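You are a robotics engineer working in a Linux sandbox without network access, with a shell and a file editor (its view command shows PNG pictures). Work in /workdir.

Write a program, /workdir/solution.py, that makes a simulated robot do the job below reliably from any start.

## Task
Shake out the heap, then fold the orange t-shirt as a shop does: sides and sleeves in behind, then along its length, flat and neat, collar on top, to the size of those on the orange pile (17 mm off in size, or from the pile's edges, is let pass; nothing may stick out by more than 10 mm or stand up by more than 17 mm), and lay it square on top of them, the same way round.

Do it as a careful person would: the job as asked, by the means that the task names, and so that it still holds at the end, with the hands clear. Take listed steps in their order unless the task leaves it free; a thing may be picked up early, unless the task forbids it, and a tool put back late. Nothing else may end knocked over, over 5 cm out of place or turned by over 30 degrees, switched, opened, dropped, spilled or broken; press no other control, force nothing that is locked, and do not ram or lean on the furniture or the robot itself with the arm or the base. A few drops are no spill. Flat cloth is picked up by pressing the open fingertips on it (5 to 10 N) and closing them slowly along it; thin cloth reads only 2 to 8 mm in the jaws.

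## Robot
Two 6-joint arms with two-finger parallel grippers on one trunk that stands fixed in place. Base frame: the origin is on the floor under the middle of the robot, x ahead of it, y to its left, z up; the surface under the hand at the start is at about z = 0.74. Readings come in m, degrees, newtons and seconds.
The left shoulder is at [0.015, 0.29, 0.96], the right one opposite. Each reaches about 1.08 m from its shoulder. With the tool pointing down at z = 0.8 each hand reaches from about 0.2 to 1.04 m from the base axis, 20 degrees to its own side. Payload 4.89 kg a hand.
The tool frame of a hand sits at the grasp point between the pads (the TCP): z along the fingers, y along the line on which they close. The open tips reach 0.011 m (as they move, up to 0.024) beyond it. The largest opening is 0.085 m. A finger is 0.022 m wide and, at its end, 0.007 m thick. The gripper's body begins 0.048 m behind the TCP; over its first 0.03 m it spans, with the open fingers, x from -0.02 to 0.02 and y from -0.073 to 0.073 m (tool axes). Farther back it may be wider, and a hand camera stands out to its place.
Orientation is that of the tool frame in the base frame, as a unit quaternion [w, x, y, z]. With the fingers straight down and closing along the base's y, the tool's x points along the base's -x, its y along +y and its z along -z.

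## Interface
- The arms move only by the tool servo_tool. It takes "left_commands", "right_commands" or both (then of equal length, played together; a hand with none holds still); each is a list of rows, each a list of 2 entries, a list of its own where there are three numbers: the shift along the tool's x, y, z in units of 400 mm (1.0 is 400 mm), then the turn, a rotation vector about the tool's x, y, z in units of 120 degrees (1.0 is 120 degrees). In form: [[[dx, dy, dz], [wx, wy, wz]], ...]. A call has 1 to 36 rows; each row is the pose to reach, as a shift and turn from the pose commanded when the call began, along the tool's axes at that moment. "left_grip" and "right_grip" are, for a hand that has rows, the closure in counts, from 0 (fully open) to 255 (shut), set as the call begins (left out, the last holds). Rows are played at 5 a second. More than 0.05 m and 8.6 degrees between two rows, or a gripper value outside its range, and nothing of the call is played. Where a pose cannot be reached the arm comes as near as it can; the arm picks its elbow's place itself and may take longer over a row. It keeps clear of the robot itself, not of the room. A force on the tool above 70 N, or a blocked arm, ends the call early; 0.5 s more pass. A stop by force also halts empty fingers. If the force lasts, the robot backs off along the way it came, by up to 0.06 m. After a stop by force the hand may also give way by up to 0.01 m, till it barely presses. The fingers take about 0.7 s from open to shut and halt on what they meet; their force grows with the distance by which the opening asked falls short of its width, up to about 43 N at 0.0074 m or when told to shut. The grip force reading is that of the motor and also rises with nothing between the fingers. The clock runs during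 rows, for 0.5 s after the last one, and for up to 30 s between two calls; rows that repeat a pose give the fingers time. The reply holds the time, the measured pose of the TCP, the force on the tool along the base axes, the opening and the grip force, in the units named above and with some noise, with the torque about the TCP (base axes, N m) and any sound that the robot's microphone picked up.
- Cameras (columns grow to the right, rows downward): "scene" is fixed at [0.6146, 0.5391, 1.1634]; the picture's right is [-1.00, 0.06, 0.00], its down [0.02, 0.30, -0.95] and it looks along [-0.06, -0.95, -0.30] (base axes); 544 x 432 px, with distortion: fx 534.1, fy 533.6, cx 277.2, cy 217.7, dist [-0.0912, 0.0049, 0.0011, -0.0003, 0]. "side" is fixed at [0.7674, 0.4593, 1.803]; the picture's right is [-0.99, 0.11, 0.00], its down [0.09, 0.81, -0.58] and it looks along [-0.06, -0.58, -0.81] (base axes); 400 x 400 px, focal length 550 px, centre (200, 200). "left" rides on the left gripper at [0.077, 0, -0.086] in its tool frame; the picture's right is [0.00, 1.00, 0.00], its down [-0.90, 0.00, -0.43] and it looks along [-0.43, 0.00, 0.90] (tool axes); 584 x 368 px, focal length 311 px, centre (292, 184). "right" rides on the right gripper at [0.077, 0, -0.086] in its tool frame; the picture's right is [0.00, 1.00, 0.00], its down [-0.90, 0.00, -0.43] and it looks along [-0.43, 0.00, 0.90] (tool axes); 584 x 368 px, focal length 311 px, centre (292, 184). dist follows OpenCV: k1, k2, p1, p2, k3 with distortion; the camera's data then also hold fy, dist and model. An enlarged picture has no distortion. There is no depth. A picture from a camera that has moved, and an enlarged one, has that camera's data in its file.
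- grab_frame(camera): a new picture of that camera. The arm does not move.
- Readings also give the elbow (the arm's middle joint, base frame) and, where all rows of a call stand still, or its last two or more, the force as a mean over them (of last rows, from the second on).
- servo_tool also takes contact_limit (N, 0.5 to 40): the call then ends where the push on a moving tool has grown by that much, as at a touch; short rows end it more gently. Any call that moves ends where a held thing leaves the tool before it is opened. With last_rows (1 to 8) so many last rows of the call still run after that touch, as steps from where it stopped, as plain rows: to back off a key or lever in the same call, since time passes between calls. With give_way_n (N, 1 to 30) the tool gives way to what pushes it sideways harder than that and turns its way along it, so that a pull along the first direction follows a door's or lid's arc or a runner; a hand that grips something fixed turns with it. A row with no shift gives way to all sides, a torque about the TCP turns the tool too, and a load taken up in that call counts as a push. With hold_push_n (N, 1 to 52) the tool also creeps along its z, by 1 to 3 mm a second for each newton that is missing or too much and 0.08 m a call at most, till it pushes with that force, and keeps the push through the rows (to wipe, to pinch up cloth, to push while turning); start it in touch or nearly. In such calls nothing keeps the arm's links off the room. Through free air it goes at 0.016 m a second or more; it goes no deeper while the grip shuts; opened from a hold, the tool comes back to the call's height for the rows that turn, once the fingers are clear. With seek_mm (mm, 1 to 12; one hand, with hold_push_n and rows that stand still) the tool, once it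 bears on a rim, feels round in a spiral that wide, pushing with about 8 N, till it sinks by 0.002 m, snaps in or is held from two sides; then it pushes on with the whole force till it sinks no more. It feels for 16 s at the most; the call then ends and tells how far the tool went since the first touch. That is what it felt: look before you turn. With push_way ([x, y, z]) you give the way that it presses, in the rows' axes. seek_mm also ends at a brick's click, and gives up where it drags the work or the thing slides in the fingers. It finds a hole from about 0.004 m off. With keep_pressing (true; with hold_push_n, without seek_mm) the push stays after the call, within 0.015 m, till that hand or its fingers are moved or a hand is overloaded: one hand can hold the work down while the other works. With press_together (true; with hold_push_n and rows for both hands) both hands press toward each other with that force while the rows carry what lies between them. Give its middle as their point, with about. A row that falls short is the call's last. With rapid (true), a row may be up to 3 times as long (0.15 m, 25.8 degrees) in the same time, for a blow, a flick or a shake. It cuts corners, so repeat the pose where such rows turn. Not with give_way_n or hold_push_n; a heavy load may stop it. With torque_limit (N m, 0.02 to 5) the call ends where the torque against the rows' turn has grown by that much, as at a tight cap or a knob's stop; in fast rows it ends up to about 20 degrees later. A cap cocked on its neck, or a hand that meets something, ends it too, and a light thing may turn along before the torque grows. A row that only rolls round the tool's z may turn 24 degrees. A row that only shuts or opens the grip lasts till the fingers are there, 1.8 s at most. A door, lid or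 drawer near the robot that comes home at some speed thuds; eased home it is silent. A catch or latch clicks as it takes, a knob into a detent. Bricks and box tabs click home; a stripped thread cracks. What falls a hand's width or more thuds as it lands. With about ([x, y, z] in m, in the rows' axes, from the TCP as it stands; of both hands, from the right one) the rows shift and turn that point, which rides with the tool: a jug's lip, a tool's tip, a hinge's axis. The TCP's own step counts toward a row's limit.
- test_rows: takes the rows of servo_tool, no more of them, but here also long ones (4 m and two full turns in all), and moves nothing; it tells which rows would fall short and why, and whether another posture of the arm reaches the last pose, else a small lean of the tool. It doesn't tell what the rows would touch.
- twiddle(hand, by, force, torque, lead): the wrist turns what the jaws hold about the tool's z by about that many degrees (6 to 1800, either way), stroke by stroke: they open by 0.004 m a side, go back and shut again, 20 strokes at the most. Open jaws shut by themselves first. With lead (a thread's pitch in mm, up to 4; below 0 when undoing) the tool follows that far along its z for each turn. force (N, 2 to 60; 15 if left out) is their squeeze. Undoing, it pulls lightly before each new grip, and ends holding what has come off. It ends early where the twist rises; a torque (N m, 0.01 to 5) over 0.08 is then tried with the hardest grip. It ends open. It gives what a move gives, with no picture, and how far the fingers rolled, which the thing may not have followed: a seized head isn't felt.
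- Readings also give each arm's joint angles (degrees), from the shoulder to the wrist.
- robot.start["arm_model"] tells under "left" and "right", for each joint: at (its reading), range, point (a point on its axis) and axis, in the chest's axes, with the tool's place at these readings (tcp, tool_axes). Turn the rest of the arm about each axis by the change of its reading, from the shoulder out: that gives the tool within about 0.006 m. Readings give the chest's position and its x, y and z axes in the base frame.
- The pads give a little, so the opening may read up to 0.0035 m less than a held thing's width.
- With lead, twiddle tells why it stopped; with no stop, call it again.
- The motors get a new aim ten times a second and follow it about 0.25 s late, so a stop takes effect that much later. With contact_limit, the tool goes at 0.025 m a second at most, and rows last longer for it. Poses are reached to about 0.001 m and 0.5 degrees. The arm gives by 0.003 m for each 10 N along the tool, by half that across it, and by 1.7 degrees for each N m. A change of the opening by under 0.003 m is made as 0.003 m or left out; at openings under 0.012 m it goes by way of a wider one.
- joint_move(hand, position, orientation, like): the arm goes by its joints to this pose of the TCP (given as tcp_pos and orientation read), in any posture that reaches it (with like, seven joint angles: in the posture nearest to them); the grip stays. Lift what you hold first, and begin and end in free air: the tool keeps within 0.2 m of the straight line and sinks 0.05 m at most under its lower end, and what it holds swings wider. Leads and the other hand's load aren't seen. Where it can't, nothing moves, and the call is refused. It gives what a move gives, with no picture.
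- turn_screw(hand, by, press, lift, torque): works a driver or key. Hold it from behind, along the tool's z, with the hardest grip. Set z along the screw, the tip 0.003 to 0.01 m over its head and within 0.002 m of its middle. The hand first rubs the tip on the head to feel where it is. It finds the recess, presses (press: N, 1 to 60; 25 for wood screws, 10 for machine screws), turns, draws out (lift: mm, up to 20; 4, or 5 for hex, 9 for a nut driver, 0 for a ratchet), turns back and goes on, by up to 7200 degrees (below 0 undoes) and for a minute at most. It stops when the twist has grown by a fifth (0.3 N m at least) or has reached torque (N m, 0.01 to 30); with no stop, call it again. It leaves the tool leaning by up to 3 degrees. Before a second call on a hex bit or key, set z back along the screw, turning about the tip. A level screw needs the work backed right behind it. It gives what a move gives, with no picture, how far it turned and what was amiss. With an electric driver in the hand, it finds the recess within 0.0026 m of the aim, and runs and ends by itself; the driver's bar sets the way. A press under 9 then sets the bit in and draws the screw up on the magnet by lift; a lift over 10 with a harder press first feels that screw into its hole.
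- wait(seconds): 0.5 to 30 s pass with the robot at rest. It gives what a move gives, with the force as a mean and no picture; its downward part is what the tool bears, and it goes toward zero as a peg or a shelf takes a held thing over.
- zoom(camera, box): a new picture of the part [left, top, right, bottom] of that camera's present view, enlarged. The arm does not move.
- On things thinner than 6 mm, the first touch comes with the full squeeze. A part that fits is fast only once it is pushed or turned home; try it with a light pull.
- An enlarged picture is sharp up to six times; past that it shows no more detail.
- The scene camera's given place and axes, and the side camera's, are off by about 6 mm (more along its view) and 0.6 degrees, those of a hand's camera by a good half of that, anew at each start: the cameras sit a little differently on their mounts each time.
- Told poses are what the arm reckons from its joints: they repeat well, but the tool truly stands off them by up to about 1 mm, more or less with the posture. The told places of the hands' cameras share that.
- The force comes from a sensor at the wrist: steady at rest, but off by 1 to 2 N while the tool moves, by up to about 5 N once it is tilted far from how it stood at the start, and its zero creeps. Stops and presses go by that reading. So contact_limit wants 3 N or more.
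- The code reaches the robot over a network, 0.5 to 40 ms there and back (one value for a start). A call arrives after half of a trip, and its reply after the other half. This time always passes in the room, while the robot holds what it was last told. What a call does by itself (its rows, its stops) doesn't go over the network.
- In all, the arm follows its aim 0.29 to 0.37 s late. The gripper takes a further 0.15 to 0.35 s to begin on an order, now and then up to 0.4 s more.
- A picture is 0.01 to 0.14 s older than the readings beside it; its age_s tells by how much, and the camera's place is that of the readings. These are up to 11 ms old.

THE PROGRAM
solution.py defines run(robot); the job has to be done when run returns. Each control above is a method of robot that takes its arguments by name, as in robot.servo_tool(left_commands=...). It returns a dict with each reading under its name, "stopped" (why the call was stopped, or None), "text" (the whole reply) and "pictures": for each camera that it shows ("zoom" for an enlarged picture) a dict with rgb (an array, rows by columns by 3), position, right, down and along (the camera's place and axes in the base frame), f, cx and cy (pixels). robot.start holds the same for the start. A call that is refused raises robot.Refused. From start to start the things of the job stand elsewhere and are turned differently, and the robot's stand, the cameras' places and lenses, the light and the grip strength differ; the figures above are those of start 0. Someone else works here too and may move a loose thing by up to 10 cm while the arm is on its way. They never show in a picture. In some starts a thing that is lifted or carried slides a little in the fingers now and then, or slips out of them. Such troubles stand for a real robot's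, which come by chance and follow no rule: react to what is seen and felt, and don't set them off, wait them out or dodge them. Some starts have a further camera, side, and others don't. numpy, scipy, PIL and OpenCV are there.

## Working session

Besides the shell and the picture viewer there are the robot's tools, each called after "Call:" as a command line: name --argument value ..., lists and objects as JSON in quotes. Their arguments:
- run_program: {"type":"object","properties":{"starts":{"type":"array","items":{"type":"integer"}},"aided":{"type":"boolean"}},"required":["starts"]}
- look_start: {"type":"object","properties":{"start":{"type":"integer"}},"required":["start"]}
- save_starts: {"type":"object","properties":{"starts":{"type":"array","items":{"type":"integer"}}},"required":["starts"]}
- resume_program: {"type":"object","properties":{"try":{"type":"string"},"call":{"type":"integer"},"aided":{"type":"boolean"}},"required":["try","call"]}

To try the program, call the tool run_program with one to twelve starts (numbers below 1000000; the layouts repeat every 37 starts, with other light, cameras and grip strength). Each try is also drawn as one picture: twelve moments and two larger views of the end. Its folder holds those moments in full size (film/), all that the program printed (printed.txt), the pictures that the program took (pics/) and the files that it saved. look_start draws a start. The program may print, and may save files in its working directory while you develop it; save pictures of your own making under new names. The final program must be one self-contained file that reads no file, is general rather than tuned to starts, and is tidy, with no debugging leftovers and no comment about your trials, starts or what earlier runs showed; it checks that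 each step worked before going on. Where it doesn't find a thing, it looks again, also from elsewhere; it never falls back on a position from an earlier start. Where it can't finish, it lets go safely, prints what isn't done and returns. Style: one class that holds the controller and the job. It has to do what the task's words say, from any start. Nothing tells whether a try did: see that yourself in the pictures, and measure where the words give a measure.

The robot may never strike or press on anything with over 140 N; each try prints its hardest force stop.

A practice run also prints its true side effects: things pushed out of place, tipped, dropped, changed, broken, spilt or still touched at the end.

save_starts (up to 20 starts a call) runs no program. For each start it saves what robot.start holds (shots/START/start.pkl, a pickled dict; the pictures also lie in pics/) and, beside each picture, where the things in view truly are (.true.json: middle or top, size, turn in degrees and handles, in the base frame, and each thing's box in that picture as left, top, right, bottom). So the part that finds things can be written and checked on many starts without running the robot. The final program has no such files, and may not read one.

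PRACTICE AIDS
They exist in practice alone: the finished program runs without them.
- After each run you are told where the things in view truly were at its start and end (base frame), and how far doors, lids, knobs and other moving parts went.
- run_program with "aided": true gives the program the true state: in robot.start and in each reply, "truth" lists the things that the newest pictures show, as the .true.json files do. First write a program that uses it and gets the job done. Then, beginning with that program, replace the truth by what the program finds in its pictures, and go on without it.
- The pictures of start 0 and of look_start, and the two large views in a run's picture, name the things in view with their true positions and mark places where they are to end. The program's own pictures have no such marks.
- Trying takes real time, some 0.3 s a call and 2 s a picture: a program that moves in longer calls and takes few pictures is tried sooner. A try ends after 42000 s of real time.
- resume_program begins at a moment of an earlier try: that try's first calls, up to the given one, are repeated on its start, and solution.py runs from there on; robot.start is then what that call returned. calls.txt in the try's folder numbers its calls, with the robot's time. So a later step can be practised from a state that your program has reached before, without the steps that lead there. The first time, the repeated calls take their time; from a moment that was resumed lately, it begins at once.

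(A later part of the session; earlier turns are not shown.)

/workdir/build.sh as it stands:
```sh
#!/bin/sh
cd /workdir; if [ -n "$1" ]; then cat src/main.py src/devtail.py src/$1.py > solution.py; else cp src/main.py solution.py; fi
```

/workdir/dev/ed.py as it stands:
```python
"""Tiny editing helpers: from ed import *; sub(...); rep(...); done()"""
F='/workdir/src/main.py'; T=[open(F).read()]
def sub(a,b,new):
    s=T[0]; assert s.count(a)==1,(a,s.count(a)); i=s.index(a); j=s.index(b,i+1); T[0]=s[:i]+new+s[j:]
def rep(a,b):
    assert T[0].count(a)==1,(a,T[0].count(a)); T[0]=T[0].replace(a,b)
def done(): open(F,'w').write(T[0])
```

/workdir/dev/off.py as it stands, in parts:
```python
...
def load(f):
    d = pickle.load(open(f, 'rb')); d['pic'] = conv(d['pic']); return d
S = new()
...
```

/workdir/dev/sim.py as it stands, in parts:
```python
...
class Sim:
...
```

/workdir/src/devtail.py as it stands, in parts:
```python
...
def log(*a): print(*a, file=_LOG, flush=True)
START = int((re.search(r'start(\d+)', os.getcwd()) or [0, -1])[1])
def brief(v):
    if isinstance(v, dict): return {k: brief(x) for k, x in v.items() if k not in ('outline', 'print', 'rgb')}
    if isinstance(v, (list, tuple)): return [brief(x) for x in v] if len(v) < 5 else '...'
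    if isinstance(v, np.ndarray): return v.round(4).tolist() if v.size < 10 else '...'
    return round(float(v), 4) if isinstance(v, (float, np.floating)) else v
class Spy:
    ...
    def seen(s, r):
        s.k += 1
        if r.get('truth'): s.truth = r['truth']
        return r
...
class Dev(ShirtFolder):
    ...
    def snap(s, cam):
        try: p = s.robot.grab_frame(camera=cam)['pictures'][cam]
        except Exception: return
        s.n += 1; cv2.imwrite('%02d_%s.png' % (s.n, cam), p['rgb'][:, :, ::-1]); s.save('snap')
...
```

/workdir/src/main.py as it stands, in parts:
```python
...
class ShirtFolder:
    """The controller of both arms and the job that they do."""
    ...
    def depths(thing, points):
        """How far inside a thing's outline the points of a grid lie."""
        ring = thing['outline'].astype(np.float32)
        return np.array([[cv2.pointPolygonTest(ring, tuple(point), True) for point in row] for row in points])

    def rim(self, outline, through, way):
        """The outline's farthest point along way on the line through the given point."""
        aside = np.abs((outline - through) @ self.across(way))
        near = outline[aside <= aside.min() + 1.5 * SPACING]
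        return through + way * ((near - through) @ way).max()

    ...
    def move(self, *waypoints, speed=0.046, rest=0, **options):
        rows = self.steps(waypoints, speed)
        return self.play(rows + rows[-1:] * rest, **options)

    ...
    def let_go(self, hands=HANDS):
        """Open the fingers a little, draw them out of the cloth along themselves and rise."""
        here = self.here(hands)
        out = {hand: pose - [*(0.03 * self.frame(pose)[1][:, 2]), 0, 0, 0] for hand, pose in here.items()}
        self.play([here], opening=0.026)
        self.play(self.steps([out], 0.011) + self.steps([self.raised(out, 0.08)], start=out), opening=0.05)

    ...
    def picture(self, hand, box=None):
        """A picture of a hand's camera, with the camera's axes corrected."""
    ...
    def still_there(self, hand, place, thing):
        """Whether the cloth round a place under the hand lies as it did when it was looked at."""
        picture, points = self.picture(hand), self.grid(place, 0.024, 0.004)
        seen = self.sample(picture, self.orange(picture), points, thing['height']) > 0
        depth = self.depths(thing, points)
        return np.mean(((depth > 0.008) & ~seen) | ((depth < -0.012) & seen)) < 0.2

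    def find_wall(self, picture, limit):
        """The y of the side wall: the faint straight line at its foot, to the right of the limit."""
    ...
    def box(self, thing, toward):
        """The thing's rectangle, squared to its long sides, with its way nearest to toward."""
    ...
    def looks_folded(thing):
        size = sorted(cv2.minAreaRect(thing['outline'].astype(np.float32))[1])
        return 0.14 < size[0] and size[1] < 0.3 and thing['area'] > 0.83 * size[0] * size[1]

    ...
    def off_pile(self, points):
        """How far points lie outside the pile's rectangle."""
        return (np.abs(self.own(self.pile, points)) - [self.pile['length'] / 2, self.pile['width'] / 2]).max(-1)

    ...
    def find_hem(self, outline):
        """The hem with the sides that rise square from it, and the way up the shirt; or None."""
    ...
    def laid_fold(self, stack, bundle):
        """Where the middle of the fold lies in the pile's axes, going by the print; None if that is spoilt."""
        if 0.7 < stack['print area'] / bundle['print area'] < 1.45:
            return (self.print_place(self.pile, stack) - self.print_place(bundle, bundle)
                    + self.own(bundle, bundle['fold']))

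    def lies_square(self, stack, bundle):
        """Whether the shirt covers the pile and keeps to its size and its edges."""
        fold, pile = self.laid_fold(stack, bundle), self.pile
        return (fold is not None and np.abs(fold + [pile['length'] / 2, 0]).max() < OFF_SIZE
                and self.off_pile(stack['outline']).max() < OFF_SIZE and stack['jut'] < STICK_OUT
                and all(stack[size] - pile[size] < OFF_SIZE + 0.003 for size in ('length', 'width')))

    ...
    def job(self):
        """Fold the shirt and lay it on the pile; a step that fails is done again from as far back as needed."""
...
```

```bash
cd /workdir && cat > /tmp/v.py <<'E'
import sys; sys.path.insert(0,'/workdir/dev')
from off import *
import os
for r in sorted(glob.glob('/workdir/runs/01[23]_*')):
    B=None
    for f in sorted(glob.glob(r+'/*look_*.pkl')):
        d=load(f); t=d['thing']
        if t is None: continue
        if ('lookatbundle' in f or 'foldinhalf' in f) and S.looks_folded(t) and t['print area']>1e-3:
            B=S.box(t,np.array([1.,0])); B['fold']=S.rim(B['outline'],B['centre'],-B['way'])
        elif B is not None and ('patflat' in f or '<module>' in f):
            S.pile=d['pile']; st=S.box(t,S.pile['way']); fo=S.laid_fold(st,B)
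            print(os.path.basename(r)[:12],f[-19:-17],'ratio %.2f'%(st['print area']/B['print area']),'fold',None if fo is None else (1e3*(fo+[S.pile['length']/2,0])).round(),'off %.0f jut %.0f/%.0f dl %.0f dw %.0f'%(1e3*S.off_pile(st['outline']).max(),1e3*st['jut'],1e3*B['jut'],1e3*(st['length']-S.pile['length']),1e3*(st['width']-S.pile['width'])),S.lies_square(st,B))
print([ (os.path.basename(f)[:2],round(t['print area']*1e3,1),round(t['area'],3)) for f in sorted(glob.glob('/workdir/runs/013_start67/*look_openout.pkl')) for t in [load(f)['thing']]])
print([ (round(t['print area']*1e3,1),round(t['area'],3),round((S.find_hem(t['outline']) or {'misfit':9})['misfit'],3)) for f in sorted(glob.glob('/workdir/runs/01*/0[78]_look_openout.pkl')) for t in [load(f)['thing']]][::2])
E
python3 /tmp/v.py
```

```text
012_start16 0_ ratio 0.88 fold [7. 2.] off 18 jut 3/9 dl 12 dw 19 False
012_start3 0_ ratio 1.02 fold [-3. -1.] off 8 jut 2/3 dl 7 dw 12 True
012_start30 0_ ratio 0.80 fold [-1.  1.] off 10 jut 4/3 dl 11 dw 15 True
012_start32 0_ ratio 0.93 fold [3. 1.] off 20 jut 2/2 dl 20 dw 17 False
012_start4 0_ ratio 1.00 fold [0. 8.] off 11 jut 2/5 dl 10 dw 12 True
013_start40 32 ratio 0.98 fold [-4. -1.] off 7 jut 1/3 dl 13 dw 7 True
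013_start40 70 ratio 1.02 fold [-8.  2.] off 9 jut 12/13 dl 13 dw 16 False
013_start41 48 ratio 0.92 fold [3. 4.] off 13 jut 1/8 dl 17 dw -5 True
013_start45 32 ratio 0.40 fold None off 21 jut 7/2 dl 20 dw 5 False
013_start53 32 ratio 0.90 fold [-9. 25.] off 19 jut 2/5 dl 18 dw 16 False
013_start69 44 ratio 0.82 fold [ 5. -3.] off 12 jut 4/2 dl 17 dw 8 True
[('04', np.float64(0.3), 0.03), ('07', np.float64(2.3), 0.086), ('08', np.float64(2.3), 0.086), ('11', np.float64(0.0), 0.136), ('31', np.float64(3.7), 0.07), ('33', np.float64(3.0), 0.039), ('36', np.float64(4.4), 0.064), ('39', np.float64(5.0), 0.103), ('42', np.float64(5.5), 0.125), ('45', np.float64(5.5), 0.108), ('48', np.float64(0.0), 0.108), ('51', np.float64(0.0), 0.107), ('54', np.float64(0.0), 0.104), ('57', np.float64(0.0), 0.084), ('60', np.float64(5.0), 0.112), ('63', np.float64(5.6), 0.095), ('66', np.float64(0.8), 0.088), ('69', np.float64(0.1), 0.062)]
[(np.float64(1.6), 0.086, np.float64(0.058)), (np.float64(2.2), 0.083, np.float64(0.062)), (np.float64(2.2), 0.088, np.float64(0.077)), (np.float64(2.8), 0.089, np.float64(0.081)), (np.float64(2.2), 0.082, np.float64(0.074)), (np.float64(2.1), 0.086, np.float64(0.059)), (np.float64(2.4), 0.095, np.float64(0.022)), (np.float64(1.1), 0.093, np.float64(0.023)), (np.float64(2.5), 0.095, np.float64(0.028)), (np.float64(2.6), 0.094, np.float64(0.042)), (np.float64(2.5), 0.09, np.float64(0.037)), (np.float64(2.1), 0.091, np.float64(0.041)), (np.float64(2.4), 0.093, np.float64(0.034)), (np.float64(2.0), 0.09, np.float64(0.032)), (np.float64(0.6), 0.105, np.float64(0.01)), (np.float64(2.3), 0.09, np.float64(0.052)), (np.float64(2.3), 0.086, np.float64(0.046)), (np.float64(2.3), 0.049, np.float64(0.11))]
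```

```bash
cd /workdir && kill -- -$(cat /tmp/bash_jobs.1000/1cb5edfc7865/pid); cat /tmp/bash_jobs.1000/1cb5edfc7865/stdout | tail -12; time OMP_NUM_THREADS=1 timeout 200 python3 dev/sim.py 0; cat > /tmp/v.py <<'E'
import sys; sys.path.insert(0,'/workdir/dev')
from off import *
import sim,off
off.M.PATIENCE=250
for n in map(int,sys.argv[1:]):
  r=sim.Sim(n); s=off.M.ShirtFolder(r)
  for k in ('lies_square','pat_flat','laid_fold','look_at_bundle','move_bundle'):
    def w(*a,f=getattr(s,k),k=k):
        x=f(*a); print(k,x if not isinstance(x,dict) else (x['length'],x['width'])); return x
    setattr(s,k,w)
  try: s.job()
  except RuntimeError as e: print(e)
E
OMP_NUM_THREADS=1 timeout 200 python3 /tmp/v.py 0
```

```text
655:    def look_at_stack(self):
L0 ok t=187 calls=168 pics=60 cpu=14 ext [-0.109 -0.084] [0.116 0.083] cal {'left': [0.1, 0.02], 'right': [0.08, -0.06]}
look_at_bundle (np.float64(0.2245866763905343), np.float64(0.16840603115881872))
move_bundle True
laid_fold [-0.10917517  0.00091284]
lies_square True
pat_flat True
laid_fold [-0.10917517  0.00091284]
lies_square True
real	0m15.110s
user	0m14.599s
sys	0m0.500s
```

```bash
cd /workdir && nproc; pkill -f dev/sim.py; (OMP_NUM_THREADS=1 timeout 550 python3 dev/sim.py > /tmp/sim.txt; grep -c '^L' /tmp/sim.txt; cut -c1-130 /tmp/sim.txt | grep -v '^L[0-9]* ok' | head -20)
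```

```text
2
23
L1 FAIL the shirt is not folded and laid on the pile in [] t=331 calls=288 pics=133 cpu=52 ext [0.145 0.333] [0.372 0.504] cal {'l
L2 FAIL the shirt is not folded and laid on the pile in [] t=337 calls=297 pics=138 cpu=53 ext [0.228 0.194] [0.483 0.417] cal {'l
L3 FAIL the shirt is not folded and laid on the pile in [] t=332 calls=297 pics=138 cpu=53 ext [0.17  0.294] [0.396 0.464] cal {'l
L4 FAIL the shirt is not folded and laid on the pile in [] t=332 calls=293 pics=136 cpu=49 ext [-0.006  0.389] [0.234 0.589] cal {
L9 FAIL the shirt is not folded and laid on the pile in [] t=336 calls=288 pics=133 cpu=70 ext [0.219 0.264] [0.484 0.505] cal {'l
L10 FAIL the shirt is not folded and laid on the pile in [] t=332 calls=290 pics=134 cpu=70 ext [0.134 0.226] [0.402 0.469] cal {'
L11 FAIL the shirt is not folded and laid on the pile in [] t=333 calls=325 pics=150 cpu=78 ext [0.153 0.303] [0.395 0.5  ] cal {'
L12 FAIL the shirt is not folded and laid on the pile in [] t=337 calls=288 pics=133 cpu=49 ext [-0.031  0.478] [0.223 0.699] cal 
   tight 27 open_out>shake_out>pinch [0.008 0.091 0.035 0.205] [ 0.7  -0.23  0.82] [ 0.87 -0.35  0.82]
L14 FAIL the shirt lies on the pile, but not square and flat in ['put_on_pile'] t=240 calls=210 pics=75 cpu=41 ext [-0.109 -0.088]
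L18 FAIL the shirt is not folded and laid on the pile in [] t=336 calls=297 pics=138 cpu=63 ext [0.202 0.266] [0.434 0.447] cal {'
L19 FAIL the shirt is not folded and laid on the pile in [] t=337 calls=315 pics=146 cpu=61 ext [0.211 0.184] [0.482 0.434] cal {'
L21 FAIL the shirt is not folded and laid on the pile in [] t=335 calls=286 pics=132 cpu=51 ext [-0.061  0.361] [0.205 0.602] cal 
   tight 27 open_out>shake_out>pinch [0.008 0.084 0.052 0.148] [ 0.71 -0.24  0.82] [ 0.88 -0.36  0.82]
L22 FAIL the shirt is not folded and laid on the pile in [] t=331 calls=288 pics=133 cpu=65 ext [0.277 0.245] [0.526 0.458] cal {'
```

```bash
cd /workdir && cat > /tmp/v.py <<'E'
import sys; sys.path.insert(0,'/workdir/dev')
from off import *
import sim,off
off.M.PATIENCE=170
for n in map(int,sys.argv[1:]):
  r=sim.Sim(n); s=off.M.ShirtFolder(r)
  for k in ('lies_square','pat_flat','look_at_bundle','move_bundle','fold_sides','fold_in_half','fold','pinch','carry'):
    def w(*a,f=getattr(s,k),k=k,**kw):
        x=f(*a,**kw); print(k,x if not isinstance(x,dict) else (round(x['length'],3),round(x['width'],3)),end='; '); return x
    setattr(s,k,w)
  P=s.plan
  def plan(*a):
    x=P(*a); print('plan %.4f'%x[1],end='; '); return x
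  s.plan=plan
  try: s.job()
  except RuntimeError as e: print(e)
E
OMP_NUM_THREADS=1 timeout 200 python3 /tmp/v.py 1
```

```text
plan 0.0663; pinch True; carry True; carry True; plan 0.0930; pinch True; carry True; carry True; plan 0.0673; pinch True; carry True; fold True; plan 0.0666; pinch True; carry True; fold True; fold_sides (np.float64(0.441), np.float64(0.168)); plan 0.0451; pinch True; carry True; fold True; fold_in_half True; look_at_bundle (np.float64(0.225), np.float64(0.169)); pinch False; move_bundle False; look_at_bundle (np.float64(0.225), np.float64(0.169)); pinch False; move_bundle False; look_at_bundle (np.float64(0.225), np.float64(0.169)); pinch False; move_bundle False; look_at_bundle (np.float64(0.225), np.float64(0.169)); the shirt is not folded and laid on the pile
```

```bash
cd /workdir && PYTHONPATH=dev python3 - <<'E'
from ed import *
rep('''        depth = self.depths(thing, points)
        return''','''        depth = self.depths(thing, points)
        if len(thing['print']):
            seen |= (cdist(points.reshape(-1, 2), thing['print']).min(1) < 0.008).reshape(seen.shape) & (depth > 0)
        return''')
done()
E
(OMP_NUM_THREADS=1 timeout 570 python3 dev/sim.py > /tmp/sim.txt; grep -c '^L' /tmp/sim.txt; cut -c1-130 /tmp/sim.txt | grep -v '^L[0-9]* ok' | head -20)
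cat > src/x4.py <<'E'
PATIENCE = 640
MODE = {77: 'relay', 104: 'drop', 90: 'offset'}.get(START)
class X(Dev):
    once = True
    def fire(s, mode):
        if MODE == mode and s.once: s.once = False; log('FORCED', mode); return True
    def carry(s, *w, **k):
        lay = any(f.function == 'move_bundle' for f in inspect.stack(0))
        if lay and k.get('speed') == 0.025:
            s.snap('scene')
            if s.fire('drop'): s.move(w[0], speed=0.025); s.let_go(['right']); return False
        return super().carry(*w, **k)
    def move_bundle(s, bundle, centre, collar, base):
        if s.fire('offset'): centre = centre + [-0.03, 0.04]
        return super().move_bundle(bundle, centre, collar, base)
    def pat(s, *a):
        super().pat(*a); s.picture('right'); log('pat', [(t['centre'], t.get('top_z')) for t in s.robot.truth])
    def pat_flat(s):
        return False if s.fire('relay') else super().pat_flat()
def run(robot):
    s = X(robot); s.run(); log('pile', brief(s.pile), brief(s.camera_turn)); s.snap('scene')
E
./build.sh x4
```

```text
37
   tight 27 open_out>shake_out>pinch [0.008 0.091 0.035 0.205] [ 0.7  -0.23  0.82] [ 0.87 -0.35  0.82]
L14 FAIL the shirt lies on the pile, but not square and flat in ['put_on_pile'] t=240 calls=210 pics=75 cpu=32 ext [-0.109 -0.088]
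   tight 27 open_out>shake_out>pinch [0.008 0.084 0.052 0.148] [ 0.71 -0.24  0.82] [ 0.88 -0.36  0.82]
```

Call:
run_program --starts '[77,104,90,82,51,50]' --aided true

```text
start 77: the program ran to its end; ended at 309 s after 218 calls; force stops 0; side effects: none; picture: runs/014_start77/film.png
truly, at the start (base frame, m): orange t-shirt middle [0.728, -0.132, 0.772], its own corners (two of the hem, then the upper outer ends) [[0.649, -0.139, 0.741], [0.721, -0.128, 0.741], [0.781, -0.228, 0.741], [0.67, -0.057, 0.741]], the middle of its top edge [0.812, -0.151, 0.745], 20% lying open; folded orange t-shirt middle [0.409, -0.283, 0.771], turned -91.0 degrees; folded orange t-shirt middle [0.419, -0.281, 0.75], turned -93.0 degrees
truly, at the end (base frame, m): orange t-shirt middle [0.402, -0.281, 0.795], its own corners (two of the hem, then the upper outer ends) [[0.467, -0.267, 0.792], [0.469, -0.296, 0.784], [0.416, -0.307, 0.79], [0.43, -0.257, 0.803]], the middle of its top edge [0.521, -0.281, 0.783], 27% lying open; folded orange t-shirt middle [0.409, -0.283, 0.771], turned -91.0 degrees; folded orange t-shirt middle [0.419, -0.281, 0.75], turned -93.0 degrees

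start 104: the program ran to its end; ended at 656 s after 419 calls; force stops 0; side effects: none; picture: runs/014_start104/film.png
truly, at the start (base frame, m): orange t-shirt middle [0.752, -0.121, 0.772], its own corners (two of the hem, then the upper outer ends) [[0.673, -0.116, 0.741], [0.746, -0.117, 0.741], [0.79, -0.225, 0.741], [0.706, -0.038, 0.741]], the middle of its top edge [0.833, -0.153, 0.745], 21% lying open; folded orange t-shirt middle [0.495, -0.392, 0.771], turned -56.0 degrees; folded orange t-shirt middle [0.5, -0.387, 0.75], turned -59.0 degrees
truly, at the end (base frame, m): orange t-shirt middle [0.439, 0.066, 0.751], its own corners (two of the hem, then the upper outer ends) [[0.57, -0.029, 0.753], [0.41, -0.187, 0.758], [0.544, 0.113, 0.743], [0.406, 0.282, 0.752]], the middle of its top edge [0.453, 0.223, 0.742], 38% lying open; folded orange t-shirt middle [0.477, -0.408, 0.771], turned -53.0 degrees; folded orange t-shirt middle [0.481, -0.402, 0.75], turned -56.0 degrees
Not done: the shirt does not come to lie flat.

start 90: the program ran to its end; ended at 650 s after 421 calls; force stops 0; side effects: none; picture: runs/014_start90/film.png
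truly, at the start (base frame, m): orange t-shirt middle [0.733, -0.255, 0.772], its own corners (two of the hem, then the upper outer ends) [[0.654, -0.261, 0.741], [0.726, -0.252, 0.741], [0.784, -0.353, 0.741], [0.677, -0.179, 0.741]], the middle of its top edge [0.817, -0.277, 0.745], 20% lying open; folded orange t-shirt middle [0.553, -0.485, 0.771], turned -79.0 degrees; folded orange t-shirt middle [0.564, -0.473, 0.75], turned -82.0 degrees
truly, at the end (base frame, m): orange t-shirt middle [0.418, 0.002, 0.755], its own corners (two of the hem, then the upper outer ends) [[0.39, 0.276, 0.75], [0.484, 0.01, 0.75], [0.382, -0.189, 0.762], [0.533, -0.016, 0.749]], the middle of its top edge [0.374, -0.151, 0.742], 29% lying open; folded orange t-shirt middle [0.552, -0.485, 0.771], turned -79.0 degrees; folded orange t-shirt middle [0.566, -0.473, 0.75], turned -82.0 degrees; focus lens middle [0.55, 0.66, 0.763], turned -90.0 degrees
Not done: the shirt does not come to lie flat.

start 82: the program ran to its end; ended at 471 s after 303 calls; force stops 0; side effects: none; picture: runs/014_start82/film.png
truly, at the start (base frame, m): orange t-shirt middle [0.821, -0.335, 0.772], its own corners (two of the hem, then the upper outer ends) [[0.748, -0.367, 0.741], [0.813, -0.334, 0.741], [0.902, -0.409, 0.741], [0.742, -0.283, 0.741]], the middle of its top edge [0.907, -0.326, 0.745], 20% lying open; folded orange t-shirt middle [0.601, -0.622, 0.771], turned -68.0 degrees; folded orange t-shirt middle [0.609, -0.614, 0.75], turned -70.0 degrees
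truly, at the end (base frame, m): orange t-shirt middle [0.596, -0.625, 0.8], its own corners (two of the hem, then the upper outer ends) [[0.674, -0.578, 0.789], [0.672, -0.61, 0.786], [0.618, -0.676, 0.796], [0.625, -0.608, 0.797]], the middle of its top edge [0.695, -0.592, 0.783], 24% lying open; folded orange t-shirt middle [0.601, -0.622, 0.771], turned -68.0 degrees; folded orange t-shirt middle [0.609, -0.614, 0.75], turned -70.0 degrees
Not done: the shirt lies on the pile, but not square and flat.

start 51: the program ran to its end; ended at 649 s after 425 calls; force stops 0; side effects: none; picture: runs/014_start51/film.png
truly, at the start (base frame, m): orange t-shirt middle [0.717, -0.149, 0.772], its own corners (two of the hem, then the upper outer ends) [[0.641, -0.126, 0.741], [0.712, -0.144, 0.741], [0.729, -0.259, 0.741], [0.692, -0.058, 0.741]], the middle of its top edge [0.788, -0.2, 0.745], 20% lying open; folded orange t-shirt middle [0.505, -0.435, 0.771], turned -99.0 degrees; folded orange t-shirt middle [0.515, -0.438, 0.75], turned -102.0 degrees
truly, at the end (base frame, m): orange t-shirt middle [0.413, 0.078, 0.755], its own corners (two of the hem, then the upper outer ends) [[0.404, -0.19, 0.752], [0.482, 0.071, 0.747], [0.326, 0.225, 0.755], [0.534, 0.089, 0.744]], the middle of its top edge [0.389, 0.225, 0.742], 29% lying open; folded orange t-shirt middle [0.505, -0.435, 0.771], turned -99.0 degrees; folded orange t-shirt middle [0.515, -0.438, 0.75], turned -102.0 degrees
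Not done: the shirt does not come to lie flat.

start 50: the program ran to its end; ended at 251 s after 179 calls; force stops 0; side effects: none; picture: runs/014_start50/film.png
truly, at the start (base frame, m): orange t-shirt middle [0.851, -0.253, 0.772], its own corners (two of the hem, then the upper outer ends) [[0.773, -0.266, 0.741], [0.844, -0.25, 0.741], [0.911, -0.346, 0.741], [0.788, -0.183, 0.741]], the middle of its top edge [0.937, -0.266, 0.745], 21% lying open; folded orange t-shirt middle [0.663, -0.414, 0.771], turned -100.0 degrees; folded orange t-shirt middle [0.673, -0.417, 0.75], turned -103.0 degrees
truly, at the end (base frame, m): orange t-shirt middle [0.656, -0.42, 0.796], its own corners (two of the hem, then the upper outer ends) [[0.737, -0.425, 0.793], [0.722, -0.441, 0.791], [0.656, -0.466, 0.799], [0.673, -0.406, 0.799]], the middle of its top edge [0.768, -0.457, 0.793], 25% lying open; folded orange t-shirt middle [0.663, -0.414, 0.771], turned -100.0 degrees; folded orange t-shirt middle [0.673, -0.417, 0.75], turned -103.0 degrees
```

```bash
cd /workdir; ls; ls runs | tail -20; wc -l src/main.py src/main_013.py; cat build.sh; cat src/x4.py
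```

```text
build.sh
dev
pics
runs
shots
solution.py
src
start0
011_start31
011_start7
012_start16
012_start26
012_start3
012_start30
012_start32
012_start4
013_start40
013_start41
013_start45
013_start53
013_start67
013_start69
014_start104
014_start50
014_start51
014_start77
014_start82
014_start90
  1046 src/main.py
  1007 src/main_013.py
  2053 total
#!/bin/sh
cd /workdir; if [ -n "$1" ]; then cat src/main.py src/devtail.py src/$1.py > solution.py; else cp src/main.py solution.py; fi
PATIENCE = 640
MODE = {77: 'relay', 104: 'drop', 90: 'offset'}.get(START)
class X(Dev):
    once = True
    def fire(s, mode):
        if MODE == mode and s.once: s.once = False; log('FORCED', mode); return True
    def carry(s, *w, **k):
        lay = any(f.function == 'move_bundle' for f in inspect.stack(0))
        if lay and k.get('speed') == 0.025:
            s.snap('scene')
            if s.fire('drop'): s.move(w[0], speed=0.025); s.let_go(['right']); return False
        return super().carry(*w, **k)
    def move_bundle(s, bundle, centre, collar, base):
        if s.fire('offset'): centre = centre + [-0.03, 0.04]
        return super().move_bundle(bundle, centre, collar, base)
    def pat(s, *a):
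        super().pat(*a); s.picture('right'); log('pat', [(t['centre'], t.get('top_z')) for t in s.robot.truth])
    def pat_flat(s):
        return False if s.fire('relay') else super().pat_flat()
def run(robot):
    s = X(robot); s.run(); log('pile', brief(s.pile), brief(s.camera_turn)); s.snap('scene')
```

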